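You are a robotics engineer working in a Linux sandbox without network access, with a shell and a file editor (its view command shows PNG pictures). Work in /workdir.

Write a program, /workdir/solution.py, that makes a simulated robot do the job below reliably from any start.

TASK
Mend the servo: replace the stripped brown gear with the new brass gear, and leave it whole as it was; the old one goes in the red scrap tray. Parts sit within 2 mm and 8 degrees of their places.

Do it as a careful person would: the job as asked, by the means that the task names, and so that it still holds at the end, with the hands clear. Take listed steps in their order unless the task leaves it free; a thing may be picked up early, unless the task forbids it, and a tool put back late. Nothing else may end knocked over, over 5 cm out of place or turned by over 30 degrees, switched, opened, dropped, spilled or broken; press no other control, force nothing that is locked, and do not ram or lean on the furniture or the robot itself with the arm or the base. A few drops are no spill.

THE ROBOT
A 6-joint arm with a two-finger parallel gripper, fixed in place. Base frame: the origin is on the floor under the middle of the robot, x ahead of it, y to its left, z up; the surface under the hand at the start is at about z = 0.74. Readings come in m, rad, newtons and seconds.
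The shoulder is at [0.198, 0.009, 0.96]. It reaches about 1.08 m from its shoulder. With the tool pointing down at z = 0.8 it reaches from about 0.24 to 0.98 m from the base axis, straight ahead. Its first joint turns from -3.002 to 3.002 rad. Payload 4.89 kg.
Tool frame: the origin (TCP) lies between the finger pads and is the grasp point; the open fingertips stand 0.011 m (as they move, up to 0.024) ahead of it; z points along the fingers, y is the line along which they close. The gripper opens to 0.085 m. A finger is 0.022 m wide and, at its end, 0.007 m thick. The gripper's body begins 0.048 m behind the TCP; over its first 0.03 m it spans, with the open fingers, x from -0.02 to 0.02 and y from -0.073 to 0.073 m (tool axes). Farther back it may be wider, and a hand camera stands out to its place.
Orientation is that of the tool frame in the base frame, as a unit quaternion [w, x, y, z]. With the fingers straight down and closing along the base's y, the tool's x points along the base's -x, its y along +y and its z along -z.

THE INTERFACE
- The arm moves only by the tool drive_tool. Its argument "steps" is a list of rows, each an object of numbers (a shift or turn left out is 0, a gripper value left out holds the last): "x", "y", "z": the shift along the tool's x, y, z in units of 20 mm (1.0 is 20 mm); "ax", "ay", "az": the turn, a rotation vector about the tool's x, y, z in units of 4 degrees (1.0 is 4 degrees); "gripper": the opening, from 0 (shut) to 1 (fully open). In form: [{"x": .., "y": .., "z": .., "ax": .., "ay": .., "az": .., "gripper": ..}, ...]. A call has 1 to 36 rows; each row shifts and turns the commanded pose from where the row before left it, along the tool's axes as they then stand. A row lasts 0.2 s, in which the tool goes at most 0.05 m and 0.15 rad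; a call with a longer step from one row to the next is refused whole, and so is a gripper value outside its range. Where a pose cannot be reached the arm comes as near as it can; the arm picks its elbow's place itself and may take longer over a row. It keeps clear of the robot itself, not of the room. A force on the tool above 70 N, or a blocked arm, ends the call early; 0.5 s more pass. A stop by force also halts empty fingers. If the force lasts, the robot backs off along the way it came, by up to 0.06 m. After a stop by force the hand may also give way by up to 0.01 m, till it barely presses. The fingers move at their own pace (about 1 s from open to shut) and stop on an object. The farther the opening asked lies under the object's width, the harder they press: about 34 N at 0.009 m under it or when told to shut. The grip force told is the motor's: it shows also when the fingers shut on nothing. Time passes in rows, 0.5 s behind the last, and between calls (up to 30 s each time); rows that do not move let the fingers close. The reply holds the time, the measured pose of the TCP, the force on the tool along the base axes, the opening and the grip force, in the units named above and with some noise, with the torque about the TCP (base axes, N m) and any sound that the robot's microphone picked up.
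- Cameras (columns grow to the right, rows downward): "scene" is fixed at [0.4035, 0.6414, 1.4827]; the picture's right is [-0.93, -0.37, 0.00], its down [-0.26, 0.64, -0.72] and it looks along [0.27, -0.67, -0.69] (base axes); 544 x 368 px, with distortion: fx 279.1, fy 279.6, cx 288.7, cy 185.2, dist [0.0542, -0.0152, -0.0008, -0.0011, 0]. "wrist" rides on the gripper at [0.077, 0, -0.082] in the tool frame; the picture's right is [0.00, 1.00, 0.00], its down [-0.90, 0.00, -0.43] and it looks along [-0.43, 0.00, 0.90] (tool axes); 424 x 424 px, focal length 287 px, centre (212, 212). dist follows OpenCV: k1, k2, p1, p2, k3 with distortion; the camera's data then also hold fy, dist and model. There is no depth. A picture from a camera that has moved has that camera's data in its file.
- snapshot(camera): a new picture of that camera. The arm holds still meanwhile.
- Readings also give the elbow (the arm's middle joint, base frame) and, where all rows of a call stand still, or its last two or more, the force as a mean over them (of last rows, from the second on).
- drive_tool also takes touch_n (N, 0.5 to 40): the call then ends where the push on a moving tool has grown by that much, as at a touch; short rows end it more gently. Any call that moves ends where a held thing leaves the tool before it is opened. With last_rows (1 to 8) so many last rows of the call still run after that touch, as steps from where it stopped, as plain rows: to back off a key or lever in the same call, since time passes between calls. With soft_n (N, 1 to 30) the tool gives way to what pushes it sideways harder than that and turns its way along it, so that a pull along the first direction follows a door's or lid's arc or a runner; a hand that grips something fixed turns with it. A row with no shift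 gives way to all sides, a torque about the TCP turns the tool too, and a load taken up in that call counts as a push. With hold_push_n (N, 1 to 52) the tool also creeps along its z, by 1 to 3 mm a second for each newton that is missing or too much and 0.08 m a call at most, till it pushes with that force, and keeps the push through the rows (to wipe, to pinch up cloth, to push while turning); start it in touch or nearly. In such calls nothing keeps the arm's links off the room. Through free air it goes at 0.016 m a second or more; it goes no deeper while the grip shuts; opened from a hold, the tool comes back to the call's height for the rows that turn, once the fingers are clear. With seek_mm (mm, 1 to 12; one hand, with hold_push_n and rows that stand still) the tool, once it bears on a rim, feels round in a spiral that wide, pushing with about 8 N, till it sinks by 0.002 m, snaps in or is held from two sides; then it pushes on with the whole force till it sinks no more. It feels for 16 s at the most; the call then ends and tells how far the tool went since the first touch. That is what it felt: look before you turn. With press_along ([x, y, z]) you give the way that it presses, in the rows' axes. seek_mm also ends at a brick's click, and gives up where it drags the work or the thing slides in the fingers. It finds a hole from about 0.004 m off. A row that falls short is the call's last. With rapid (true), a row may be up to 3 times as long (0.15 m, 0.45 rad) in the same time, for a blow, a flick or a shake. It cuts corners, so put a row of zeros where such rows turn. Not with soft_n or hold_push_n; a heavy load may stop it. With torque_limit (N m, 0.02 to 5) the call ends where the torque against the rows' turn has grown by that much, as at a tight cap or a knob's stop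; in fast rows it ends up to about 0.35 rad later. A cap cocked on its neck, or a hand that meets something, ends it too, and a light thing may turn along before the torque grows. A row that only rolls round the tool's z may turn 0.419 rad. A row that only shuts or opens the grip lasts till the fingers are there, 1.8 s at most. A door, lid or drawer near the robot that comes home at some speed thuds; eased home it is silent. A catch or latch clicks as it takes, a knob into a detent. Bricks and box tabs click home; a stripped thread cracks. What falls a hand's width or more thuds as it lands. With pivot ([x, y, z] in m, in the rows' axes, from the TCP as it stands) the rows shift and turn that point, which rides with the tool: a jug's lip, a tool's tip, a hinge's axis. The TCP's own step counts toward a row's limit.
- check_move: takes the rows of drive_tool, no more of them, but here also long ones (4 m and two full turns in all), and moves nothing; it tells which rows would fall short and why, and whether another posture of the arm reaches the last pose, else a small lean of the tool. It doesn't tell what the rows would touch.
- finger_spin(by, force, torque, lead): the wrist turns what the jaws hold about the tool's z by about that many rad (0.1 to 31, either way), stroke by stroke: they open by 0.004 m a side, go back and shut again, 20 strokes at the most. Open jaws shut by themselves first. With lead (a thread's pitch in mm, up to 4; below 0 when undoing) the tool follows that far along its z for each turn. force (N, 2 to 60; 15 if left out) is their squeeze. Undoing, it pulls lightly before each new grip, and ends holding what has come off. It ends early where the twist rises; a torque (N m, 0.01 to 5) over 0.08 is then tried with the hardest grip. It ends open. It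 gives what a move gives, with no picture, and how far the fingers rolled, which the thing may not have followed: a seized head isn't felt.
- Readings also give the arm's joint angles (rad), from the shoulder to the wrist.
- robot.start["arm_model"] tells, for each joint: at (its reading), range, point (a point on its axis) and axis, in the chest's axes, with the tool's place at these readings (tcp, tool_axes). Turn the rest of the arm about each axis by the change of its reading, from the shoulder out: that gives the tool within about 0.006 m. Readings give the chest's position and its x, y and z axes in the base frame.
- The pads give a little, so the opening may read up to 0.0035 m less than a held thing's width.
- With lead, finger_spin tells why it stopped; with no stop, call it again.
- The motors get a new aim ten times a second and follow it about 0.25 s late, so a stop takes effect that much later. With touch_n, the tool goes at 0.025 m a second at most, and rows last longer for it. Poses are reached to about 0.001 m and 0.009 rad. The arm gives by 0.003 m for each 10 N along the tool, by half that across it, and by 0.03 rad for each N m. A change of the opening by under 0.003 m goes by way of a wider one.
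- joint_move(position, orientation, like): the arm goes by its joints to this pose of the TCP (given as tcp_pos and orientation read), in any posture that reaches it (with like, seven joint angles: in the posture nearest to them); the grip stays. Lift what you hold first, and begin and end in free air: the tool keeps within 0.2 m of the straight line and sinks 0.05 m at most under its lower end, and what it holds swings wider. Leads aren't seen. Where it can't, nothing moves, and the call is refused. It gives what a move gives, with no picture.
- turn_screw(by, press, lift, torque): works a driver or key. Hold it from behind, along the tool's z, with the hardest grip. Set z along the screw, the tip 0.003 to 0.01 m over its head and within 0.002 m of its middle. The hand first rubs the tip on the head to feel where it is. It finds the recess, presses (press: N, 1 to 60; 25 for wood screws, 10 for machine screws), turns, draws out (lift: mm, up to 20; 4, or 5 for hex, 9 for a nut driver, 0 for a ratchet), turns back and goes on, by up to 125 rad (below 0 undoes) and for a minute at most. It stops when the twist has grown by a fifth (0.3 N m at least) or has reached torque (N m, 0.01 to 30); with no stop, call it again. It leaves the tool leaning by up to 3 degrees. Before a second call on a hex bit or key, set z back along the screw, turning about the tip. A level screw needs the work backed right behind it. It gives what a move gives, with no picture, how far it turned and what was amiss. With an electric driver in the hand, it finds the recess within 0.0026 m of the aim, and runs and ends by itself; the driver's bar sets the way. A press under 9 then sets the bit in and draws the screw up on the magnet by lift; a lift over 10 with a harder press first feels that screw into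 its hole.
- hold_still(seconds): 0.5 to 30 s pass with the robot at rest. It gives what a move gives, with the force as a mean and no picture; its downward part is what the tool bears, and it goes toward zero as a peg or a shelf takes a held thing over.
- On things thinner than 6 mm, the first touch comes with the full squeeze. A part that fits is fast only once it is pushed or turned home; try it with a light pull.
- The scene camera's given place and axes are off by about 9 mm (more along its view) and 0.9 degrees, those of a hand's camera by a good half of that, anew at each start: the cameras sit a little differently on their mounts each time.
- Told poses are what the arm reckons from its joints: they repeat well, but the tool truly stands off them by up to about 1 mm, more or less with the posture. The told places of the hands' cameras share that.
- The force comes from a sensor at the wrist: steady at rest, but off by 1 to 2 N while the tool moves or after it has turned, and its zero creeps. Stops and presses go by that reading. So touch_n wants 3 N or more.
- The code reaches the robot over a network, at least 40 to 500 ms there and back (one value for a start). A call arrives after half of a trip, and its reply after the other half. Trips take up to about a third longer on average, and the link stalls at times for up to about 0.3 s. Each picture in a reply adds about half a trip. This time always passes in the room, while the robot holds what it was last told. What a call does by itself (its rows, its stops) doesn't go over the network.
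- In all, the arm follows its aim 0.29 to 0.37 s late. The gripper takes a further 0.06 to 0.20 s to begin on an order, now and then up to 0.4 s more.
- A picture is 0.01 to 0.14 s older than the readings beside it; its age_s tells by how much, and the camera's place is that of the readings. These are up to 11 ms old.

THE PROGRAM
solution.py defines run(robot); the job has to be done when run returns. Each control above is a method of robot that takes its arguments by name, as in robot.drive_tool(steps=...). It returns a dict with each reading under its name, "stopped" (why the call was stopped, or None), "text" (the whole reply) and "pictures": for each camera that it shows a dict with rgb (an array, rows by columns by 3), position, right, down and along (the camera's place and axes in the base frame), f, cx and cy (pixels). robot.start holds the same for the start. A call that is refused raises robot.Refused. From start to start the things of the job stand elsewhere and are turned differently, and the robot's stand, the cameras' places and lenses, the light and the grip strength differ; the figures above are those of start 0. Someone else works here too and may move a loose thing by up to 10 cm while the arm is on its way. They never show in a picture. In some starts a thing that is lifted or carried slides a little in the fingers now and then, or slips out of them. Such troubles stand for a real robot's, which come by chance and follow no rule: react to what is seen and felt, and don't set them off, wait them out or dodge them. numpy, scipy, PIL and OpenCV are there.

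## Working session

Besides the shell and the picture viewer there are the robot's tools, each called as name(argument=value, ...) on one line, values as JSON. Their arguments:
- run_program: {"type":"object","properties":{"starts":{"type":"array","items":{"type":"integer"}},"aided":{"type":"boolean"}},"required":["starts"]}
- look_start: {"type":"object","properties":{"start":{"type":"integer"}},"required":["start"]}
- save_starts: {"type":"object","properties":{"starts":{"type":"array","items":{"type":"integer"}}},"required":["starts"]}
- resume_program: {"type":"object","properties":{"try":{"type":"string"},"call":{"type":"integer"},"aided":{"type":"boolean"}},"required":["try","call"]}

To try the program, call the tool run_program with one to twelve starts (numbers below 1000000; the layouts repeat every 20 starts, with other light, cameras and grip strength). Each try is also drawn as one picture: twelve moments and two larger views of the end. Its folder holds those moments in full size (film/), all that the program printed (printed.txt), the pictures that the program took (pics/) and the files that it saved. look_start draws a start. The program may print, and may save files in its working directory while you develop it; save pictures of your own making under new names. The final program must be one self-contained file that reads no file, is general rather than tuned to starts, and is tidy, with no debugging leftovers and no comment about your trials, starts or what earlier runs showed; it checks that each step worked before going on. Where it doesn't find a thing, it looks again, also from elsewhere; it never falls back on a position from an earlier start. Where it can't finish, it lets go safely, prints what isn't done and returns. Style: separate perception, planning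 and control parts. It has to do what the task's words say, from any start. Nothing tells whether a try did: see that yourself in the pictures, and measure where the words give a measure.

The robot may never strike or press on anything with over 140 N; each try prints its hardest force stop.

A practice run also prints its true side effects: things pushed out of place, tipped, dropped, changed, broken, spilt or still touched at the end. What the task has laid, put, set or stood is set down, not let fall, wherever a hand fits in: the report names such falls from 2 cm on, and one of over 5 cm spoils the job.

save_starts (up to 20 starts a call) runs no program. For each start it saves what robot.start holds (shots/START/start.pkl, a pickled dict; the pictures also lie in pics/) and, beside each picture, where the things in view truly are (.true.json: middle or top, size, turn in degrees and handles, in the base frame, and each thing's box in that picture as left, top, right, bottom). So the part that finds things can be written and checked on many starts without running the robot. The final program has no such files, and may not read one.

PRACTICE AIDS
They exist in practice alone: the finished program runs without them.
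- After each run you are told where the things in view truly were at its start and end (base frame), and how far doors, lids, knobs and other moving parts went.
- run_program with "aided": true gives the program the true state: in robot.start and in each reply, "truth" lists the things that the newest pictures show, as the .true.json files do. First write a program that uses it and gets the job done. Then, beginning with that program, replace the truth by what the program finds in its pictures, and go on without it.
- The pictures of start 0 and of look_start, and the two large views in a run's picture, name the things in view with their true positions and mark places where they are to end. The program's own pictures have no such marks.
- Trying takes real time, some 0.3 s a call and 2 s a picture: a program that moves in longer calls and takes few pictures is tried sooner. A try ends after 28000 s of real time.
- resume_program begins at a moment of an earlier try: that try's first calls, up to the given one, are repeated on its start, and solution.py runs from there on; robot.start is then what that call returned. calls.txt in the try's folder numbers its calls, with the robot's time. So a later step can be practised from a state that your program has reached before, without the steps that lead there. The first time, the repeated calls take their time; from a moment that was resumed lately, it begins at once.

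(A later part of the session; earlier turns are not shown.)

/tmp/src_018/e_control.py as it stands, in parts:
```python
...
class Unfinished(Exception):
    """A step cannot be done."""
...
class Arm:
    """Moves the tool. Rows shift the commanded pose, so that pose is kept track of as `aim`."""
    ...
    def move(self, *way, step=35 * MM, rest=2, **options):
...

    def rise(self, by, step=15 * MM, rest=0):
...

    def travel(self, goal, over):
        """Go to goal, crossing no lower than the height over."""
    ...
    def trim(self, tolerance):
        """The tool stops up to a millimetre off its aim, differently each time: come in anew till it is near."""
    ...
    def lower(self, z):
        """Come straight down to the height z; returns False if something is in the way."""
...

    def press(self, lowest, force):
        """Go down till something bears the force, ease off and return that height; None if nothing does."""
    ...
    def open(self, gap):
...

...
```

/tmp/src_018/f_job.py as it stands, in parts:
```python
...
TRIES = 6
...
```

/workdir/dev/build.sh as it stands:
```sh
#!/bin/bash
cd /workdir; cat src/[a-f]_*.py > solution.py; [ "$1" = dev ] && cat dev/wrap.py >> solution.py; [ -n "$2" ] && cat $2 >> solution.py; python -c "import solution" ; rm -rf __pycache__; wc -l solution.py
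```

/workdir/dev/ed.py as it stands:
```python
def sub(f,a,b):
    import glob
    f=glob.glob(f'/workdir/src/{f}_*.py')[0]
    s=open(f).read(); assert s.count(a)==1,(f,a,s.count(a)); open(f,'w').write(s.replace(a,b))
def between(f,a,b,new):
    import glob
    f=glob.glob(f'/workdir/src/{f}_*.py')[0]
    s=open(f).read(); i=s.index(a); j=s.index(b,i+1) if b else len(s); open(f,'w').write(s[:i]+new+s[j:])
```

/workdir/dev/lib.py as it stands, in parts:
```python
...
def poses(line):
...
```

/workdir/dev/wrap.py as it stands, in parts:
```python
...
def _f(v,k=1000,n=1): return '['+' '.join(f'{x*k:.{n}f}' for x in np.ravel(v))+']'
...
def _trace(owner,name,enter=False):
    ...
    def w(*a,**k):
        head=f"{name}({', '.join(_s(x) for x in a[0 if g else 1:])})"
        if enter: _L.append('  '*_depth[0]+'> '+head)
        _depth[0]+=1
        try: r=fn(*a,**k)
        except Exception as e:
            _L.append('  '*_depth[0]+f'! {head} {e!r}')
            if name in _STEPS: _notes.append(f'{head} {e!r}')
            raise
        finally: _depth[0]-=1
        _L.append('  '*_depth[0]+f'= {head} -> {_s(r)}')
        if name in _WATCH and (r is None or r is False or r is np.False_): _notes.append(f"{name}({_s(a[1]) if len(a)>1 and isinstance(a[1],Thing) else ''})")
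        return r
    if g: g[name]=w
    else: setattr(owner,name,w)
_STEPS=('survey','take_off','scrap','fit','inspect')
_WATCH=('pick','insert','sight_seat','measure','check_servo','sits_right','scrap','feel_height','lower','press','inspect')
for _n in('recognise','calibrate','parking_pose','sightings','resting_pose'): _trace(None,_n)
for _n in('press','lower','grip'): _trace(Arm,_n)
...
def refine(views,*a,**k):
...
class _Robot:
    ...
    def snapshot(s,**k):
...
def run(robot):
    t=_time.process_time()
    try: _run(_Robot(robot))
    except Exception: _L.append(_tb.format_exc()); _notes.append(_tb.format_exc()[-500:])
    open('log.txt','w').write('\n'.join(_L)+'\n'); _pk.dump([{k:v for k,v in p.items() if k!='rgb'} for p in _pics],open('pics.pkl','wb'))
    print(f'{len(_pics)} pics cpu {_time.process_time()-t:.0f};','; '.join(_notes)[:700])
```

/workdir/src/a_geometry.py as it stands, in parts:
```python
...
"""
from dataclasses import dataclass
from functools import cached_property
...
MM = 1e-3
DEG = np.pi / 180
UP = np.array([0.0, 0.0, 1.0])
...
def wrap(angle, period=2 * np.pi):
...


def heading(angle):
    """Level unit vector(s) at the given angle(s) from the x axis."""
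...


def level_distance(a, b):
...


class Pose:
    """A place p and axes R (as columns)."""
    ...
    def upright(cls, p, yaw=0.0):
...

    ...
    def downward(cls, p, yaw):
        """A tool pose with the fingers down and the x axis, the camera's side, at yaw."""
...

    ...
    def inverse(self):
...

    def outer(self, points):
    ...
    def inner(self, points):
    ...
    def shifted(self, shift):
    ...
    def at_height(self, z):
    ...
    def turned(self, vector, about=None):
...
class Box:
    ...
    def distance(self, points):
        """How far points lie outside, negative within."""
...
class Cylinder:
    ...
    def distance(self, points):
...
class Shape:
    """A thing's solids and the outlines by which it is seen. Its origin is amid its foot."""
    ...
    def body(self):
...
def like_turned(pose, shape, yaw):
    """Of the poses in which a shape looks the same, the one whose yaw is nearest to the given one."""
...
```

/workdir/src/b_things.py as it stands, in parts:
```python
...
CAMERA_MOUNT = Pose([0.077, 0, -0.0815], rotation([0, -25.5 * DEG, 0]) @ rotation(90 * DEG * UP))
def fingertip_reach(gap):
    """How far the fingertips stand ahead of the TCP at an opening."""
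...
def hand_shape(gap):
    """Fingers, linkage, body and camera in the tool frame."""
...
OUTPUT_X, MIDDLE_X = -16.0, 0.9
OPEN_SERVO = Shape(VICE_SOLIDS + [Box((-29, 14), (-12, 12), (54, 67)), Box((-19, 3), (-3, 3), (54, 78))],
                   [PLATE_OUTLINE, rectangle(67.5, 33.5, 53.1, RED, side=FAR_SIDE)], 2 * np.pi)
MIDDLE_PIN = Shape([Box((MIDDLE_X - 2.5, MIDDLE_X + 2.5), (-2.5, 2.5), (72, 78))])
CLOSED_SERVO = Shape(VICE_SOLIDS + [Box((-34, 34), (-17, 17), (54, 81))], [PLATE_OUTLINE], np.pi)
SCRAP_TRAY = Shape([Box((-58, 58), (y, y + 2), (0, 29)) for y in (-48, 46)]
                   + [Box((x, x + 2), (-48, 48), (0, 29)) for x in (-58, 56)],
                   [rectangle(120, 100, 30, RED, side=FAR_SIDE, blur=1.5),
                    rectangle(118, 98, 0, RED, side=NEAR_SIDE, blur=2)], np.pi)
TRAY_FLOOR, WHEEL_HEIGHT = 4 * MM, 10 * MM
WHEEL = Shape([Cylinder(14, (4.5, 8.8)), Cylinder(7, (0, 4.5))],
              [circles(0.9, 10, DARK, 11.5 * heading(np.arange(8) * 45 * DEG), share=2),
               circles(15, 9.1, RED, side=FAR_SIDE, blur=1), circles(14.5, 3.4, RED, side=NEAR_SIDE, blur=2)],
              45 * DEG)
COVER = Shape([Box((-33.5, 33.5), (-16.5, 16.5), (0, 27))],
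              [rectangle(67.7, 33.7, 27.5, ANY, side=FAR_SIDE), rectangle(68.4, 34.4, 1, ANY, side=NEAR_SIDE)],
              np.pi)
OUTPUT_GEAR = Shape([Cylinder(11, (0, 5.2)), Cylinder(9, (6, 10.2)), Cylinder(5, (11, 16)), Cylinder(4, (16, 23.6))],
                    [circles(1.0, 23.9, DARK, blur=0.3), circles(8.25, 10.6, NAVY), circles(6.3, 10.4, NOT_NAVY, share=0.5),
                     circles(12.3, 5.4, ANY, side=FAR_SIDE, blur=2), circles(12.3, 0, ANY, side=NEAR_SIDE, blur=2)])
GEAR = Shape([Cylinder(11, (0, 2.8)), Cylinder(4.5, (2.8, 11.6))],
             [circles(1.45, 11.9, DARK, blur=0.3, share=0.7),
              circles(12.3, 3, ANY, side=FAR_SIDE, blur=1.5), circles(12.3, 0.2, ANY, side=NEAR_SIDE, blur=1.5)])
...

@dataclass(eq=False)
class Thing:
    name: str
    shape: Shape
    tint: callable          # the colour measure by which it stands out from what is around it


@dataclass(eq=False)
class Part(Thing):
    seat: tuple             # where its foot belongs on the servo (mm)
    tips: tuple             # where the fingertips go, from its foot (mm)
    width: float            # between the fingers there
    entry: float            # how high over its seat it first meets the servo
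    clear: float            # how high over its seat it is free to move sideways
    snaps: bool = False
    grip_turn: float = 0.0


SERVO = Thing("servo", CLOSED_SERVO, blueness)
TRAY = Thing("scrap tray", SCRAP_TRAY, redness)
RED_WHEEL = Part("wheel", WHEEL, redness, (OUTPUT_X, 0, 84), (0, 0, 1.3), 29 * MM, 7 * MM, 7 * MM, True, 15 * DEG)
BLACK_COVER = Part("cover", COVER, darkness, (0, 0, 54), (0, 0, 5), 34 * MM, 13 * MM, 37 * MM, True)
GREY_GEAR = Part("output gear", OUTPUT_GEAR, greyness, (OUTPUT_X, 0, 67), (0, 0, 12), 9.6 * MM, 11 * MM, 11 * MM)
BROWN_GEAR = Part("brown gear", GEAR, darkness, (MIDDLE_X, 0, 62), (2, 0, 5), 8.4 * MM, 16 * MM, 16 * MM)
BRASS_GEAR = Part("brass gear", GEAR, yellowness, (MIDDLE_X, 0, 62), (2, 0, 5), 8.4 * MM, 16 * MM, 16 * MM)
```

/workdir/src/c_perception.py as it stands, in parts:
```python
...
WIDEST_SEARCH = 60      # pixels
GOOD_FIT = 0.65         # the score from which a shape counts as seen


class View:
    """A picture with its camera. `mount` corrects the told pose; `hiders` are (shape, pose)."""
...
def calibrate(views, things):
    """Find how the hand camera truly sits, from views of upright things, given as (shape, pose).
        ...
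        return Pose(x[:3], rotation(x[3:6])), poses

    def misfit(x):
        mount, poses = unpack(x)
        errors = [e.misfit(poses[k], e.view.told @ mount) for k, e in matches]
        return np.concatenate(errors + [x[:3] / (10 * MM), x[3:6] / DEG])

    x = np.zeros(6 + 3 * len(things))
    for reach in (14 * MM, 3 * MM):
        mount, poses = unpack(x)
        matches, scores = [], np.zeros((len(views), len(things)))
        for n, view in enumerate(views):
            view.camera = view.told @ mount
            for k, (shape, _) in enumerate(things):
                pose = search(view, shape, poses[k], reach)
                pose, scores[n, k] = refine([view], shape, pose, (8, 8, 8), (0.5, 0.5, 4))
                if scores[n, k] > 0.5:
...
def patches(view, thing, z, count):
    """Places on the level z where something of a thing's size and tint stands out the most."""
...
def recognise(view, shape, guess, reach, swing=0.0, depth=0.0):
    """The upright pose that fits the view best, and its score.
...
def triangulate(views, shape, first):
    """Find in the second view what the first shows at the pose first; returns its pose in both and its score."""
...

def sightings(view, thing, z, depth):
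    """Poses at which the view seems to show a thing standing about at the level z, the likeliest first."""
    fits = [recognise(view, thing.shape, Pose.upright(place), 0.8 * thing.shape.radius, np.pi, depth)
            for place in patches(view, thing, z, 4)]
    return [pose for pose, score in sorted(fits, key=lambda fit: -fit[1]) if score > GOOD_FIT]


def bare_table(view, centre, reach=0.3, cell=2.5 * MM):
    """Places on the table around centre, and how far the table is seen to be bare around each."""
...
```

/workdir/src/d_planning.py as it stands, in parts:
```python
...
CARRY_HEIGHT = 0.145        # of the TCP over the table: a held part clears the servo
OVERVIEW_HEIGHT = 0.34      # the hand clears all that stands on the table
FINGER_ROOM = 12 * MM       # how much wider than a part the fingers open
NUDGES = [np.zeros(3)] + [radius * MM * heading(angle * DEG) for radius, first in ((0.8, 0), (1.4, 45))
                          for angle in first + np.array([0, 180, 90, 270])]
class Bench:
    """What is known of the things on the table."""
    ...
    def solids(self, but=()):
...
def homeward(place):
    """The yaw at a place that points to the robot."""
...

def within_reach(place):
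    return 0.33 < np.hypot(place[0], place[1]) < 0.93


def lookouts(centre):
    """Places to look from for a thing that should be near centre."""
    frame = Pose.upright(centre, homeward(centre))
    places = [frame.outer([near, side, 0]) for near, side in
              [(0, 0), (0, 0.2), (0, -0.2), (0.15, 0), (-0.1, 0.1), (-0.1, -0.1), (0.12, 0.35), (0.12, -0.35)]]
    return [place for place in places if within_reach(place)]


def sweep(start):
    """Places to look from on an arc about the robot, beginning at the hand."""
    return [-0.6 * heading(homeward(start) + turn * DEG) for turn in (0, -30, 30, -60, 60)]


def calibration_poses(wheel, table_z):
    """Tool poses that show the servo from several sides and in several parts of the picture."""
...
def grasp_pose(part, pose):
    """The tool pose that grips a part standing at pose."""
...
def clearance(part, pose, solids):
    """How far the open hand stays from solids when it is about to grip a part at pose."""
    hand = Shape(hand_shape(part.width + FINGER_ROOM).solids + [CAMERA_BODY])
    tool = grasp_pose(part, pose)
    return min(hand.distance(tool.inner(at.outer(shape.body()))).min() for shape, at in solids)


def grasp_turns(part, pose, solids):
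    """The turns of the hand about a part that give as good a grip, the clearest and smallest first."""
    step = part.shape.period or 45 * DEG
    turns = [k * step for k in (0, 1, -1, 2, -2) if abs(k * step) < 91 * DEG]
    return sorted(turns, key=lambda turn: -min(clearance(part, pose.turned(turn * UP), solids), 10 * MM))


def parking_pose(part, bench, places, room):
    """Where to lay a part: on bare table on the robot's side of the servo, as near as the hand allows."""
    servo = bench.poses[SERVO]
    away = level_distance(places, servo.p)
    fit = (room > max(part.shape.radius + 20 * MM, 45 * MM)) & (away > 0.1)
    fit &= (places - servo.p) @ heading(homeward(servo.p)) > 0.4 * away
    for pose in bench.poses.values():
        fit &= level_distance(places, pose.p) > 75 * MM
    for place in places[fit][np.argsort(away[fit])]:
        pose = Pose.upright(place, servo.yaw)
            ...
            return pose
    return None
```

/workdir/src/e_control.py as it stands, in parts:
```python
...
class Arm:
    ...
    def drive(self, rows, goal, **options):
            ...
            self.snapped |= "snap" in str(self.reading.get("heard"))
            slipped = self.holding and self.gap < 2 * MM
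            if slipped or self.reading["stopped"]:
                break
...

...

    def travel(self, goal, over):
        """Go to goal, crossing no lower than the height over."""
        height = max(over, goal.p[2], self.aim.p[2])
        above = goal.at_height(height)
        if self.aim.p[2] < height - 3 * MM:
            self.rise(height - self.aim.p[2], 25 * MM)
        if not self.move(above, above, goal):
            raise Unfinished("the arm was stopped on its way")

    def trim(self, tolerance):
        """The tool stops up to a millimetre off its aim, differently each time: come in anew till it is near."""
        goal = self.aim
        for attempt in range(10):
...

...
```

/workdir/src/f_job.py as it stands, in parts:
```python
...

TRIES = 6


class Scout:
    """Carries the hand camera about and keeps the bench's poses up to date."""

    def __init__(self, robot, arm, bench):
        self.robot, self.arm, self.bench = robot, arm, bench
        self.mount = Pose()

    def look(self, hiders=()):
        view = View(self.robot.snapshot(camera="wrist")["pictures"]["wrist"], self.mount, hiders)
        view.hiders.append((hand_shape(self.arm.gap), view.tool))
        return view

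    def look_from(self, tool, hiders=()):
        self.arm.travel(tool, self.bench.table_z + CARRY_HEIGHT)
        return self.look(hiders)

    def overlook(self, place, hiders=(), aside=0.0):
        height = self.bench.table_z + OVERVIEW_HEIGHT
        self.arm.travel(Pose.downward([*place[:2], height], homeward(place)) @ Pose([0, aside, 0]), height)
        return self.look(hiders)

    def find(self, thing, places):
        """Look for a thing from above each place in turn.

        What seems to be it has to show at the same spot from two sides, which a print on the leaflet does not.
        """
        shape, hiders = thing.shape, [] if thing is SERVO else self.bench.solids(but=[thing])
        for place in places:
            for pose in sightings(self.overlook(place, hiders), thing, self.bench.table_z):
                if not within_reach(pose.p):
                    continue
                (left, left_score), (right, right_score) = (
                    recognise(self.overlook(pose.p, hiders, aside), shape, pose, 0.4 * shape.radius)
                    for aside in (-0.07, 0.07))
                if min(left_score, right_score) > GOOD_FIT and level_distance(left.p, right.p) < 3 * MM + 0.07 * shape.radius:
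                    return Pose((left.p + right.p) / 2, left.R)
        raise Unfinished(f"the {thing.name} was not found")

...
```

View /workdir/dev/v.png

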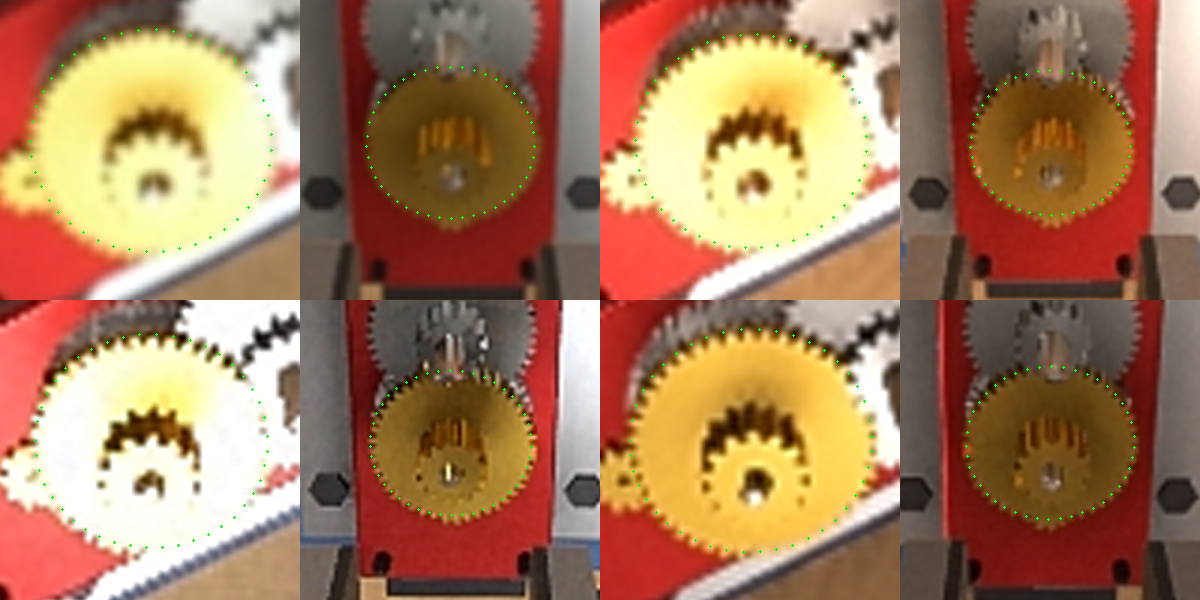

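```bash
cd /workdir && python - <<'E'
exec(open('/workdir/dev/ed.py').read())
# ---- things
between('b','@dataclass(eq=False)\nclass Part',None,'''@dataclass(eq=False)
class Part(Thing):
    seat: tuple             # where its foot belongs on the servo (mm)
    tips: tuple             # where the fingertips go, from its foot (mm)
    width: float            # between the fingers there
    entry: float            # how high over its seat it first meets the servo
    clear: float            # how high over its seat it is free to move sideways
    slack: float            # how far off its seat's height it may appear and still be home
    snaps: bool = False
    grip_turn: float = 0.0


SERVO = Thing("servo", CLOSED_SERVO, blueness)
TRAY = Thing("scrap tray", SCRAP_TRAY, redness)
RED_WHEEL = Part("wheel", WHEEL, redness, seat=(OUTPUT_X, 0, 84), tips=(0, 0, 1.3), width=29 * MM,
                 entry=7 * MM, clear=7 * MM, slack=1.3 * MM, snaps=True, grip_turn=15 * DEG)
BLACK_COVER = Part("cover", COVER, darkness, seat=(0, 0, 54), tips=(0, 0, 5), width=34 * MM,
                   entry=13 * MM, clear=37 * MM, slack=1.3 * MM, snaps=True)
GREY_GEAR = Part("output gear", OUTPUT_GEAR, greyness, seat=(OUTPUT_X, 0, 67), tips=(0, 0, 12), width=9.6 * MM,
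                 entry=11 * MM, clear=11 * MM, slack=2 * MM)
BROWN_GEAR = Part("brown gear", GEAR, darkness, seat=(MIDDLE_X, 0, 62), tips=(2, 0, 5), width=8.4 * MM,
                  entry=16 * MM, clear=16 * MM, slack=4.5 * MM)
BRASS_GEAR = replace(BROWN_GEAR, name="brass gear", tint=yellowness)


''')
sub('a','import dataclass','import dataclass, replace')
# ---- perception
sub('c','GOOD_FIT = 0.65         # the score from which a shape counts as seen\n','GOOD_FIT = 0.65         # the score from which a shape counts as found\nFAIR_FIT = 0.55         # the score that is enough where the shape is expected\n')
sub('c','for reach in (14 * MM, 3 * MM):','for reach in (25 * MM, 3 * MM):')
# ---- planning
between('d','def within_reach','def lookouts','''def within_reach(place):
    return 0.33 < np.hypot(place[0], place[1]) < 0.95


def drawn_in(tool):
    """The tool pose, taken toward the robot as far as the arm needs at that height."""
    excess = np.hypot(*tool.p[:2]) - np.interp(tool.p[2], [0.8, 0.9, 1.1], [0.96, 0.94, 0.85])
    return tool.shifted(max(excess, 0) * heading(homeward(tool.p)))


''')
sub('d','for turn in (0, -30, 30, -60, 60)]','for turn in (0, -25, 25, -50, 50)]')
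between('d','def grasp_turns','def parking_pose','''def grasp_turns(part, pose, solids):
    """The turns of the hand about a part that give as good a grip, the clearest and smallest first."""
    turns = [0, 45, -45, 90, -90] if part.shape.period < np.pi else [0]
    return sorted(np.array(turns) * DEG, key=lambda turn: -min(clearance(part, pose.turned(turn * UP), solids), 8 * MM))


''')
# ---- control
sub('e','''            slipped = self.holding and self.gap < 2 * MM
''','''            slipped = self.holding and (self.gap < 2 * MM or "left the tool" in str(self.reading["stopped"]))
''')
between('e','    def travel','    def trim','''    def travel(self, goal, over):
        """Go to goal, crossing no lower than the height over; returns whether the arm reaches that far."""
        height = max(over, goal.p[2], self.aim.p[2])
        above = drawn_in(goal.at_height(height))
        if self.aim.p[2] < height - 3 * MM:
            self.move(drawn_in(self.aim.at_height(height)), step=25 * MM, rest=0)
        arrived = self.move(above, above, goal)
        if self.reading["stopped"]:
            raise Unfinished("the arm was stopped on its way")
        return arrived

''')
between('f','TRIES = 6',None,'''TRIES = 6


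class Scout:
    """Carries the hand camera about and keeps the bench's poses up to date."""

    def __init__(self, robot, arm, bench):
        self.robot, self.arm, self.bench = robot, arm, bench
        self.mount = Pose()

    def look(self, hiders=()):
        view = View(self.robot.snapshot(camera="wrist")["pictures"]["wrist"], self.mount, hiders)
        view.hiders.append((hand_shape(self.arm.gap), view.tool))
        return view

    def look_from(self, tool, hiders=()):
        self.arm.travel(tool, self.bench.table_z + CARRY_HEIGHT)
        return self.look(hiders)

    def overlook(self, place, hiders=(), aside=0.0):
        tool = Pose.downward([*place[:2], self.bench.table_z + OVERVIEW_HEIGHT], homeward(place))
        return self.look_from(drawn_in(tool @ Pose([0, aside, 0])), hiders)

    def find(self, thing, places, depth=4 * MM):
        """Look for a thing from above each place in turn; it may seem off the table's level by depth.

        What looks like it has to stand on the table when seen from two sides, as a printed picture does not.
        """
        shape, z = thing.shape, self.bench.table_z
        hiders = [] if thing is SERVO else self.bench.solids(but=[thing])
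        for place in places:
            for pose in sightings(self.overlook(place, hiders), thing, z, depth):
                if within_reach(pose.p):
                    views = [self.overlook(pose.p, hiders, aside) for aside in (-0.07, 0.07)]
                    pose, _ = recognise(views[0], shape, pose, 0.8 * shape.radius, np.pi, depth)
                    pose, score = triangulate(views, shape, pose)
                    if score > GOOD_FIT and abs(pose.p[2] - z) < depth + 12 * MM:
                        return pose
        raise Unfinished(f"the {thing.name} was not found")

    def find_loose(self, thing):
        before = self.bench.poses.get(thing, self.bench.poses[SERVO])
        pose = self.find(thing, lookouts(before.p))
        yaw = before.yaw if thing in self.bench.poses else homeward(pose.p) + np.pi
        self.bench.poses[thing] = like_turned(pose, thing.shape, yaw)

    def hints(self):
        """Places where the scene camera shows something like the servo or the scrap tray."""
        start = self.robot.start
        joints = [(Shape([Box(*[(-75, 75)] * 3)]), Pose(np.add(point, start["chest position"])))
                  for point in start["arm_model"]["point"][:-1]]
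        view = View(start["pictures"]["scene"], hiders=joints)
        return [place for thing in (SERVO, TRAY)
                for place in list(filter(within_reach, patches(view, thing, self.bench.table_z, 8)))[:1]]

    def find_servo(self):
        """Find the closed servo, and use it to learn how the hand camera sits and how high the table is."""
        places = self.hints() + sweep(self.arm.pose.p)
        for attempt in range(TRIES):
            servo = self.find(SERVO, places, 15 * MM)
            places.insert(0, servo.p)
            turn = (0, 30, -30)[attempt % 3] * DEG
            view = self.look_from(Pose.downward(servo.p + 0.2 * UP, homeward(servo.p) + turn))
            servo, _ = recognise(view, CLOSED_SERVO, servo, 15 * MM, depth=5 * MM)
            wheel, score = recognise(view, WHEEL, servo.shifted(RED_WHEEL.seat[2] * MM * UP), 28 * MM, np.pi)
            if score < FAIR_FIT:
                continue
            if servo.inner(wheel.p)[0] > 0:
                servo = servo.turned(np.pi * UP)
            views = []
            for tool in calibration_poses(wheel.p, max(servo.p[2], self.bench.table_z)):
                self.arm.move(tool)
                views.append(self.look())
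            mount, (servo, wheel), scores = calibrate(views, [(CLOSED_SERVO, servo), (WHEEL, wheel)])
            if scores[:, 0].min() < FAIR_FIT or np.median(scores[:, 1]) < GOOD_FIT:
                continue
            if table_z := self.feel_height(servo):
                self.mount = mount.shifted((servo.p[2] - table_z) * UP @ CAMERA_MOUNT.R)
                self.bench.table_z, self.bench.poses[SERVO] = table_z, servo.at_height(table_z)
                return
        raise Unfinished("the servo could not be measured")

    def feel_height(self, servo):
        """The table's height, by a touch on the wheel: pictures cannot tell a higher table from a lower camera."""
        wheel = servo.outer(np.array(RED_WHEEL.seat) * MM)
        stack = wheel[2] - servo.p[2] + WHEEL_HEIGHT + fingertip_reach(0)
        low, high = np.sort([servo.p[2], self.bench.table_z]) + stack
        self.arm.move(Pose.downward([*wheel[:2], high + 14 * MM], homeward(wheel)))
        self.arm.open(0)
        height = self.arm.press(low - 10 * MM, 2)
        self.arm.rise(20 * MM)
        return height and height - stack

    def check_servo(self, view):
        """Update the servo's pose from a close view; returns whether it still is about where it was."""
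        bench, before = self.bench, self.bench.poses[SERVO]
        pose, score = recognise(view, OPEN_SERVO, before, 8 * MM, 6 * DEG)
        if score < GOOD_FIT:
            pose = like_turned(self.find(SERVO, lookouts(before.p)), CLOSED_SERVO, before.yaw)
        bench.poses[SERVO] = pose.at_height(bench.table_z)
        return score >= GOOD_FIT and level_distance(pose.p, before.p) < 3 * MM

    def check_tray(self, view):
        """Update the scrap tray's pose from a view; returns whether it still is about where it was."""
        before = self.bench.poses[TRAY]
        pose, score = recognise(view, SCRAP_TRAY, before, 15 * MM, 6 * DEG)
        if score < FAIR_FIT:
            self.find_loose(TRAY)
            return False
        self.bench.poses[TRAY] = pose
        return level_distance(pose.p, before.p) < 5 * MM

    def parking_place(self, part):
        servo = self.bench.poses[SERVO].p
        centre = servo + 0.14 * heading(homeward(servo))
        for aside in (0, -0.12, 0.12):
            if pose := parking_pose(part, self.bench, *bare_table(self.overlook(centre, aside=aside), centre)):
                return pose
        raise Unfinished(f"there is no room to lay the {part.name}")

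    def measure(self, part, attempt=0):
        """Look at a part from one side and then from just over its grasp; returns its pose, or None."""
        bench, expected, seated = self.bench, self.bench.pose(part), part in self.bench.seated
        hiders = bench.solids(but=[part, SERVO] if seated else [part]) + [(MIDDLE_PIN, bench.poses[SERVO])]
        hover = hover_pose(part, expected, hiders)
        turn = (60, -45)[attempt % 2] * DEG * np.sign(wrap(homeward(hover.p) - hover.yaw) or 1)
        side = self.look_from(hover.turned(turn * UP).at_height(bench.table_z + CARRY_HEIGHT), hiders)
        pose, score = recognise(side, part.shape, expected, (5 if seated else 25) * MM, 24 * DEG)
        if score > FAIR_FIT:
            near = self.look_from(hover_pose(part, pose, hiders), hiders)
            pose, score = triangulate([side, near], part.shape, pose)
        return pose if score > FAIR_FIT else None

    def locate(self, part):
        """Measure a loose part, and search for it if it is not where it was."""
        for attempt in range(TRIES):
            if pose := self.measure(part, attempt):
                self.bench.poses[part] = pose
                return pose
            self.find_loose(part)
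        raise Unfinished(f"the {part.name} could not be measured")

    def locate_seat(self, part):
        """Measure the servo from just over the grasp of a part that sits on it."""
        bench = self.bench
        for _ in range(TRIES):
            if self.check_servo(self.look_from(hover_pose(part, bench.seat(part)), bench.solids(but=[SERVO]))):
                return bench.seat(part)
        raise Unfinished("the servo could not be measured")


class Mender:
    """Takes the steps of the job, and checks each."""

    def __init__(self, robot):
        self.arm, self.bench = Arm(robot), Bench()
        self.scout = Scout(robot, self.arm, self.bench)
        self.held = None        # the part in the hand
        self.grip = None        # its pose in the tool frame
        self.rest = None        # where it can be laid aside
        self.misses = 0         # grasps that have failed in a row

    def steps(self):
        """Each step's name, action, check and thing."""
        return ([("find the servo, the scrap tray and the brass gear", self.survey, self.is_found, BRASS_GEAR)]
                + [(f"take off the {part.name}", self.take_off, self.is_off, part)
                   for part in (RED_WHEEL, BLACK_COVER, GREY_GEAR)]
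                + [("put the brown gear in the scrap tray", self.scrap, self.is_scrapped, BROWN_GEAR)]
                + [(f"fit the {part.name}", self.fit, self.is_fitted, part)
                   for part in (BRASS_GEAR, GREY_GEAR, BLACK_COVER, RED_WHEEL)]
                + [("see that the brown gear is still in the scrap tray", self.scrap, self.is_scrapped, BROWN_GEAR)])

    def take(self, action, check, part):
        """Repeat an action until its check passes."""
        for _ in range(TRIES):
            if check(part):
                return
            try:
                action(part)
            except Slipped:
                self.note_slip()
        if not check(part):
            raise Unfinished(f"each try with the {part.name} failed")

    # Checks

    def is_found(self, part):
        return part in self.bench.poses

    def is_off(self, part):
        return part not in self.bench.seated and self.scout.locate(part) is not None

    def is_scrapped(self, part):
        bench, scout = self.bench, self.scout
        if part in bench.seated:
            return False
        place = scout.locate(part).p
        scout.check_tray(scout.overlook(bench.poses[TRAY].p, bench.solids(but=[TRAY])))
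        return (np.abs(bench.poses[TRAY].inner(place)) < (0.05, 0.04, 0.012)).all()

    def is_fitted(self, part):
        if part not in self.bench.seated:
            return False
        for attempt in range(2):
            if pose := self.scout.measure(part, attempt):
                off = self.bench.seat(part).inverse() @ pose
                if np.hypot(*off.p[:2]) < 1.7 * MM and abs(off.p[2]) < part.slack and abs(off.yaw) < 5 * DEG:
                    return True
        return False

    # Actions

    def survey(self, spare):
        self.scout.find_servo()
        self.scout.find_loose(TRAY)
        self.scout.find_loose(spare)

    def take_off(self, part):
        self.rest = self.scout.parking_place(part)
        if self.pick(part):
            self.lay_aside()

    def scrap(self, part):
        bench, self.rest = self.bench, None
        if not self.pick(part):
            return
        for _ in range(TRIES):
            tray = bench.poses[TRAY].p
            place = Pose.upright([*tray[:2], bench.table_z + TRAY_FLOOR], homeward(tray) + np.pi)
            view = self.look_past_part(place, 25 * MM, bench.solids(but=[TRAY]))
            if self.scout.check_tray(view) and self.set_down(place):
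                return
        self.lay_aside()

    def fit(self, part):
        if not self.pick(part):
            return
        for nudge in NUDGES:
            if not self.sight_seat(part):
                break
            if self.insert(part, nudge):
                self.bench.seated.add(part)
                self.let_go()
                return
        self.lay_aside()

    # Handling

    def carry_to(self, tool):
        if not self.arm.travel(tool, self.bench.table_z + CARRY_HEIGHT):
            raise Unfinished("a place is out of the arm's reach")

    def pick(self, part):
        """Grip a part and lift it clear; returns whether that worked."""
        arm, bench = self.arm, self.bench
        arm.open(part.width + FINGER_ROOM)
        if part in bench.seated:
            pose, turn = self.scout.locate_seat(part), 0
        else:
            pose = self.rest = self.scout.locate(part)
            turns = grasp_turns(part, pose, bench.solids(but=[part]))
            turn = turns[self.misses // 2 % len(turns)]
        tool = grasp_pose(part, pose.turned(turn * UP))
        if turn:
            self.carry_to(tool.at_height(bench.table_z + CARRY_HEIGHT))
        arm.move(tool.shifted(HOVER * UP))
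        arm.trim(0.35 * MM)
        if not (arm.lower(tool.p[2]) and arm.grip(part.width)):
            self.misses += 1
            arm.open(part.width + FINGER_ROOM)
            arm.rise(HOVER)
            return False
        grip = tool.inverse() @ (pose if part.shape.period else pose.turned(turn * UP))
        self.held, self.grip, self.misses = part, grip.shifted((arm.pose.inner(pose.p) - grip.p) * [1, 0, 1]), 0
        bench.seated.discard(part)
        bench.poses.pop(part, None)
        arm.rise(part.entry + 3 * MM, 3 * MM)
        return True

    def let_go(self):
        part, self.held = self.held, None
        self.arm.open(part.width + FINGER_ROOM)
        self.arm.rise(HOVER, 10 * MM, rest=1)

    def note_slip(self):
        """Take a part that has left the fingers to be right below them, until it is seen."""
        bench, part, pose = self.bench, self.held, self.arm.pose @ self.grip
        if level_distance(pose.p, bench.seat(part).p) < 3 * MM:
            bench.seated.add(part)
        else:
            bench.poses[part] = Pose.upright([*pose.p[:2], bench.table_z], pose.yaw)
        self.held = None
        self.arm.rise(HOVER)
        self.arm.open(part.width + FINGER_ROOM)

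    def set_down(self, pose):
        """Lower the held part to pose, and let go if it is felt to stand there; returns whether it does."""
        tool = pose @ self.grip.inverse()
        self.carry_to(tool.shifted(HOVER * UP))
        if not (self.arm.lower(tool.p[2] + 10 * MM) and self.arm.press(tool.p[2] - 10 * MM, 2)):
            return False
        self.bench.poses[self.held] = pose
        self.let_go()
        return True

    def lay_aside(self):
        for _ in range(TRIES):
            if self.rest and self.set_down(self.rest):
                return
            self.rest = self.scout.parking_place(self.held)
        raise Unfinished(f"the {self.held.name} could not be set down")

    def look_past_part(self, pose, back, hiders):
        """Look at the place where the held part is to go, with the hand drawn back from it."""
        tool = (pose @ self.grip.inverse()).at_height(self.bench.table_z + CARRY_HEIGHT + 10 * MM)
        view = self.scout.look_from(tool @ Pose([-back, 0, 0]), hiders)
        view.hiders.append((self.held.shape, view.tool @ self.grip))
        return view

    def sight_seat(self, part):
        """Measure the servo and the part in the fingers; returns False if the part has slid in them."""
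        bench = self.bench
        for _ in range(TRIES):
            view = self.look_past_part(bench.seat(part), 25 * MM + part.shape.radius, bench.solids(but=[SERVO]))
            if self.scout.check_servo(view):
                view.hiders = [(hand_shape(self.arm.gap), view.tool)]
                grip = held_pose(view, part.shape, self.grip)
                self.grip = grip or self.grip
                return grip is not None
        raise Unfinished("the servo could not be measured")

    def insert(self, part, nudge):
        """Lower the held part on its seat; returns whether it went home."""
        arm, seat = self.arm, self.bench.seat(part)
        tool = seat.shifted(seat.R @ nudge) @ self.grip.inverse()
        self.carry_to(tool.shifted((part.clear + 8 * MM) * UP))
        arm.snapped = False
        arm.trim(0.25 * MM)
        arm.lower(tool.p[2] + part.entry + 3 * MM)
        height = arm.press(tool.p[2] - 3 * MM, 5.5 if part.snaps else 3.5)
        if height and (arm.snapped or height < tool.p[2] + part.slack):
            return True
        arm.rise(part.entry + 3 * MM, 3 * MM)
        return False

    def leave(self):
        """Set down what is still held, and take the hand clear."""
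        with suppress(Slipped, Unfinished):
            if self.held:
                self.lay_aside()
        self.arm.holding = False
        self.arm.move(drawn_in(self.arm.aim.at_height(self.bench.table_z + OVERVIEW_HEIGHT)), step=25 * MM)


def run(robot):
    mender = Mender(robot)
    steps = mender.steps()
    try:
        while steps:
            mender.take(*steps[0][1:])
            steps.pop(0)
        print("The servo is mended and the brown gear is in the scrap tray.")
    except (Unfinished, robot.Refused) as reason:
        print(f"Stopped: {reason}. Not done: {'; '.join(step[0] for step in steps)}.")
    mender.leave()
''')
sub('a','from dataclasses','from contextlib import suppress\nfrom dataclasses')
sub('d','FINGER_ROOM = 12','HOVER = 35 * MM             # how high over a grasp the hand stops to look\nFINGER_ROOM = 12')
sub('d','''    return min(hand.distance(tool.inner(at.outer(shape.body()))).min() for shape, at in solids)

''','''    return min((hand.distance(tool.inner(at.outer(shape.body()))).min() for shape, at in solids), default=np.inf)


def hover_pose(part, pose, solids=()):
    """The tool pose over a grasp, raised until the hand is clear of solids."""
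    pose = pose.shifted(HOVER * UP)
    while clearance(part, pose, solids) < 8 * MM:
        pose = pose.shifted(10 * MM * UP)
    return grasp_pose(part, pose)

''')
sub('c','def sightings','''def held_pose(view, shape, grip):
    """A held part's pose in the tool frame, seen near grip, where it should be; None if it has slid from there."""
    expected = view.tool @ grip
    pose, score = recognise(view, shape, expected, 5 * MM, 24 * DEG, 1 * MM)
    if score < GOOD_FIT or level_distance(pose.p, expected.p) > 1.2 * MM:
        return None
    expected = expected.turned(wrap(pose.yaw - expected.yaw) * UP)
    pose, _ = refine([view], shape, expected, (0.4, 0.4, 0.8), (0, 0, 2 if shape.period else 0))
    return view.tool.inverse() @ pose


def sightings''')
E
python - <<'E'
s=open('/workdir/dev/wrap.py').read()
s=s.replace("_WATCH=('pick','insert','sight_seat','measure','check_servo','sits_right','scrap','feel_height','lower','press','inspect')","_WATCH=('pick','insert','sight_seat','measure','check_servo','check_tray','feel_height','lower','press','set_down')")
s=s.replace("_STEPS=('survey','take_off','scrap','fit','inspect')","_STEPS=('survey','take_off','scrap','fit','is_off','is_scrapped','is_fitted')")
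s=s.replace("'resting_pose'","'held_pose'")
s=s.replace("        return r\n    if g:","        if name=='is_fitted' and not r and a[1] in a[0].bench.seated: _notes.append('UNFIT '+a[1].name)\n        if name=='is_scrapped' and not r and a[1] not in a[0].bench.seated: _notes.append('UNSCRAPPED')\n        return r\n    if g:")
# final verdict from the truth (aided tries only)
s=s.replace("    print(f'{len(_pics)} pics","""    if _T:
        def P(n): t=[t for t in _T.values() if n in t['name']][0]; return Pose.upright([*t['centre'][:2],t['foot_top_z'][0]],t['yaw']*DEG),t['tilt']
        S=P('vice')[0]; bad=[]
        try:
            for n,seat in (('wheel',RED_WHEEL.seat),('cover',BLACK_COVER.seat),('output',GREY_GEAR.seat),('brass',BRASS_GEAR.seat),('bearing',(-16,0,73)),('first',(1,0,54)),('second',(-16,0,58))):
                p,tilt=P(n); o=S.inverse()@p
                if np.linalg.norm(o.p/MM-seat)>1.9 or tilt>2 or (n in('wheel','cover') and abs(o.yaw)>4*DEG): bad.append(f'{n}{_f(o.p-np.array(seat)*MM)}@{o.yaw/DEG:.0f}/{tilt}')
            if level_distance(P('brown')[0].p,P('red scrap')[0].p)>.04: bad.append('brown')
        except IndexError: bad.append('?')
        print('TRUTH', bad or 'ok',end='; ')
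    print(f'{len(_pics)} pics""")
open('/workdir/dev/wrap.py','w').write(s)
E
cat > /tmp/x_find.py <<'E'

_is_off=Mender.is_off
def _io(self,part):
    if part not in self.bench.seated: self.scout.find_loose(part)
    return _is_off(self,part)
Mender.is_off=_io
_is_s=Mender.is_scrapped
def _is(self,part):
    if part not in self.bench.seated and BRASS_GEAR not in self.bench.seated: self.scout.find_loose(part)
    return _is_s(self,part)
Mender.is_scrapped=_is
E
dev/build.sh dev /tmp/x_find.py
```

```text
1307 solution.py
```

run_program(starts=[2,9,15,16,17,18,19], aided=true)

```text
start 2: the program ran to its end; ended at 627 s after 349 calls; force stops 0; side effects: none; picture: runs/019_start2/film.png
truly, at the start (base frame, m): servo in its vice middle [0.679, -0.308, 0.779], turned -61.0 degrees; new brass gear middle [0.583, -0.209, 0.746], turned -81.0 degrees; black gear cover middle [0.679, -0.308, 0.808], turned -61.0 degrees; red servo wheel middle [0.671, -0.294, 0.829], turned -61.0 degrees; scrap tray top [0.609, -0.042, 0.744], turned -77.0 degrees; teal junior t-shirt middle [0.616, 0.299, 0.778], its own corners (two of the hem, then the upper outer ends) [[0.609, 0.276, 0.773], [0.642, 0.297, 0.746], [0.557, 0.323, 0.745], [0.712, 0.36, 0.745]], the middle of its top edge [0.631, 0.369, 0.746], 17% lying open; white laundry tub middle [0.61, 0.31, 0.775], turned 0.0 degrees; red scrap tray middle [0.609, -0.042, 0.755], turned -77.0 degrees
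truly, at the end (base frame, m): servo in its vice middle [0.679, -0.308, 0.779], turned -61.0 degrees; black gear cover middle [0.679, -0.308, 0.808], turned -61.0 degrees; red servo wheel middle [0.671, -0.294, 0.829], turned -61.0 degrees; stripped brown gear middle [0.609, -0.041, 0.75], turned 3.0 degrees; scrap tray top [0.609, -0.042, 0.744], turned -77.0 degrees; red scrap tray middle [0.609, -0.042, 0.755], turned -77.0 degrees; servo leaflet middle [0.865, -0.26, 0.873], turned -90.0 degrees
The servo is mended and the brown gear is in the scrap tray.
TRUTH ok; 81 pics cpu 21; stopped in row 5: the held thing left the tool; fit(output gear) Slipped(); insert(cover)

start 9: the program ran to its end; ended at 571 s after 323 calls; force stops 0; side effects: none; picture: runs/019_start9/film.png
truly, at the start (base frame, m): servo in its vice middle [0.677, -0.277, 0.779], turned -85.0 degrees; new brass gear middle [0.631, -0.472, 0.75], turned -48.0 degrees; black gear cover middle [0.677, -0.277, 0.808], turned -85.0 degrees; red servo wheel middle [0.676, -0.261, 0.829], turned -85.0 degrees; scrap tray top [0.7, -0.097, 0.744], turned -80.0 degrees; teal junior t-shirt middle [0.666, 0.3, 0.778], its own corners (two of the hem, then the upper outer ends) [[0.659, 0.276, 0.773], [0.691, 0.298, 0.746], [0.607, 0.323, 0.745], [0.761, 0.36, 0.745]], the middle of its top edge [0.681, 0.369, 0.746], 17% lying open; red scrap tray middle [0.7, -0.097, 0.755], turned -80.0 degrees; white laundry tub middle [0.66, 0.31, 0.775], turned 0.0 degrees
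truly, at the end (base frame, m): servo in its vice middle [0.677, -0.277, 0.779], turned -85.0 degrees; black gear cover middle [0.677, -0.277, 0.808], turned -85.0 degrees; red servo wheel middle [0.676, -0.261, 0.829], turned -85.0 degrees; stripped brown gear middle [0.701, -0.096, 0.75], turned -8.0 degrees; scrap tray top [0.7, -0.097, 0.744], turned -80.0 degrees; red scrap tray middle [0.7, -0.097, 0.755], turned -80.0 degrees; servo leaflet middle [0.907, -0.2, 0.873], turned -90.0 degrees
The servo is mended and the brown gear is in the scrap tray.
TRUTH ok; 78 pics cpu 19;

start 15: the program ran to its end; ended at 658 s after 319 calls; force stops 0; side effects: none; picture: runs/019_start15/film.png
truly, at the start (base frame, m): servo in its vice middle [0.526, -0.296, 0.779], turned -84.0 degrees; new brass gear middle [0.635, -0.374, 0.746], turned 135.0 degrees; black gear cover middle [0.526, -0.296, 0.808], turned -84.0 degrees; red servo wheel middle [0.525, -0.28, 0.829], turned -84.0 degrees; scrap tray top [0.659, -0.269, 0.744], turned -13.0 degrees; white servo tray middle [0.607, -0.533, 0.749], turned -89.0 degrees; red scrap tray middle [0.659, -0.269, 0.755], turned -13.0 degrees
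truly, at the end (base frame, m): servo in its vice middle [0.526, -0.296, 0.779], turned -84.0 degrees; grey output gear middle [0.525, -0.28, 0.819], turned -84.0 degrees; black gear cover middle [0.526, -0.296, 0.808], turned -84.0 degrees; red servo wheel middle [0.525, -0.28, 0.829], turned -84.0 degrees; stripped brown gear middle [0.66, -0.269, 0.75], turned -12.0 degrees; scrap tray top [0.659, -0.269, 0.744], turned -13.0 degrees; servo leaflet middle [0.849, -0.256, 0.873], turned -91.0 degrees; red scrap tray middle [0.659, -0.269, 0.755], turned -13.0 degrees; white servo tray middle [0.607, -0.533, 0.749], turned -89.0 degrees
The servo is mended and the brown gear is in the scrap tray.
TRUTH ok; 77 pics cpu 20; measure(cover)

start 16: the program ran to its end; ended at 662 s after 311 calls; force stops 0; side effects: none; picture: runs/019_start16/film.png
truly, at the start (base frame, m): servo in its vice middle [0.289, 0.577, 0.779], turned 1.0 degrees; new brass gear middle [0.369, 0.482, 0.746], turned -108.0 degrees; black gear cover middle [0.289, 0.577, 0.808], turned 1.0 degrees; red servo wheel middle [0.273, 0.577, 0.829], turned 1.0 degrees; scrap tray top [0.11, 0.599, 0.744], turned -35.0 degrees; red scrap tray middle [0.11, 0.599, 0.755], turned -35.0 degrees; servo leaflet middle [0.313, 0.817, 0.873], turned 1.0 degrees; teal junior t-shirt middle [-0.249, 0.566, 0.778], its own corners (two of the hem, then the upper outer ends) [[-0.226, 0.559, 0.773], [-0.247, 0.592, 0.746], [-0.273, 0.507, 0.745], [-0.309, 0.662, 0.745]], the middle of its top edge [-0.318, 0.581, 0.746], 17% lying open
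truly, at the end (base frame, m): servo in its vice middle [0.289, 0.577, 0.779], turned 1.0 degrees; black gear cover middle [0.289, 0.577, 0.808], turned 1.0 degrees; red servo wheel middle [0.273, 0.577, 0.829], turned 1.0 degrees; stripped brown gear middle [0.11, 0.599, 0.75], turned 79.0 degrees; scrap tray top [0.11, 0.599, 0.744], turned -35.0 degrees; red scrap tray middle [0.11, 0.599, 0.755], turned -35.0 degrees; servo leaflet middle [0.313, 0.817, 0.873], turned 1.0 degrees
The servo is mended and the brown gear is in the scrap tray.
TRUTH ok; 73 pics cpu 18;

start 17: the program ran to its end; ended at 555 s after 314 calls; force stops 0; side effects: none; picture: runs/019_start17/film.png
truly, at the start (base frame, m): servo in its vice middle [0.274, 0.509, 0.779], turned 10.0 degrees; new brass gear middle [0.511, 0.406, 0.746], turned -44.0 degrees; black gear cover middle [0.274, 0.509, 0.808], turned 10.0 degrees; red servo wheel middle [0.258, 0.506, 0.829], turned 10.0 degrees; scrap tray top [0.125, 0.629, 0.744], turned 0.0 degrees; teal junior t-shirt middle [-0.249, 0.566, 0.778], its own corners (two of the hem, then the upper outer ends) [[-0.226, 0.559, 0.773], [-0.247, 0.592, 0.746], [-0.273, 0.507, 0.745], [-0.309, 0.662, 0.745]], the middle of its top edge [-0.318, 0.581, 0.746], 17% lying open; white laundry tub middle [-0.26, 0.56, 0.775], turned 90.0 degrees; red scrap tray middle [0.125, 0.629, 0.755], turned 0.0 degrees
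truly, at the end (base frame, m): servo in its vice middle [0.273, 0.509, 0.779], turned 10.0 degrees; grey output gear middle [0.258, 0.506, 0.819], turned 10.0 degrees; black gear cover middle [0.273, 0.509, 0.808], turned 10.0 degrees; red servo wheel middle [0.258, 0.506, 0.829], turned 10.0 degrees; stripped brown gear middle [0.124, 0.63, 0.75], turned 79.0 degrees; scrap tray top [0.125, 0.629, 0.744], turned 0.0 degrees; red scrap tray middle [0.125, 0.629, 0.755], turned 0.0 degrees; servo leaflet middle [0.303, 0.808, 0.873], turned 0.0 degrees
The servo is mended and the brown gear is in the scrap tray.
TRUTH ok; 73 pics cpu 17;

start 18: the program ran to its end; ended at 617 s after 321 calls; force stops 0; side effects: none; picture: runs/019_start18/film.png
truly, at the start (base frame, m): servo in its vice middle [0.632, -0.257, 0.779], turned -134.0 degrees; new brass gear middle [0.605, -0.517, 0.75], turned -150.0 degrees; black gear cover middle [0.632, -0.257, 0.808], turned -134.0 degrees; red servo wheel middle [0.643, -0.246, 0.829], turned -134.0 degrees; scrap tray top [0.664, -0.046, 0.744], turned -98.0 degrees
truly, at the end (base frame, m): servo in its vice middle [0.632, -0.257, 0.779], turned -134.0 degrees; black gear cover middle [0.632, -0.257, 0.808], turned -134.0 degrees; red servo wheel middle [0.643, -0.246, 0.829], turned -134.0 degrees; stripped brown gear middle [0.666, -0.046, 0.75], turned -4.0 degrees; scrap tray top [0.664, -0.046, 0.744], turned -98.0 degrees; red scrap tray middle [0.664, -0.046, 0.755], turned -98.0 degrees; servo leaflet middle [0.914, -0.193, 0.873], turned -91.0 degrees
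The servo is mended and the brown gear is in the scrap tray.
TRUTH ok; 81 pics cpu 20;

start 19: the program ran to its end; ended at 573 s after 303 calls; force stops 0; side effects: none; picture: runs/019_start19/film.png
truly, at the start (base frame, m): servo in its vice middle [0.552, -0.391, 0.779], turned -44.0 degrees; black gear cover middle [0.552, -0.391, 0.808], turned -44.0 degrees; red servo wheel middle [0.541, -0.379, 0.829], turned -44.0 degrees; scrap tray top [0.621, -0.211, 0.744], turned -66.0 degrees; teal junior t-shirt middle [0.616, 0.149, 0.778], its own corners (two of the hem, then the upper outer ends) [[0.609, 0.126, 0.773], [0.642, 0.147, 0.746], [0.557, 0.173, 0.745], [0.712, 0.21, 0.745]], the middle of its top edge [0.631, 0.219, 0.746], 17% lying open; white laundry tub middle [0.61, 0.16, 0.775], turned 0.0 degrees; red scrap tray middle [0.621, -0.211, 0.755], turned -66.0 degrees
truly, at the end (base frame, m): servo in its vice middle [0.552, -0.39, 0.779], turned -44.0 degrees; grey output gear middle [0.54, -0.38, 0.819], turned -44.0 degrees; black gear cover middle [0.552, -0.39, 0.808], turned -44.0 degrees; red servo wheel middle [0.54, -0.379, 0.829], turned -44.0 degrees; stripped brown gear middle [0.621, -0.211, 0.75], turned -19.0 degrees; scrap tray top [0.621, -0.211, 0.744], turned -66.0 degrees; red scrap tray middle [0.621, -0.211, 0.755], turned -66.0 degrees; servo leaflet middle [0.865, -0.455, 0.873], turned -92.0 degrees
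The servo is mended and the brown gear is in the scrap tray.
TRUTH ok; 72 pics cpu 18; measure(wheel)
```

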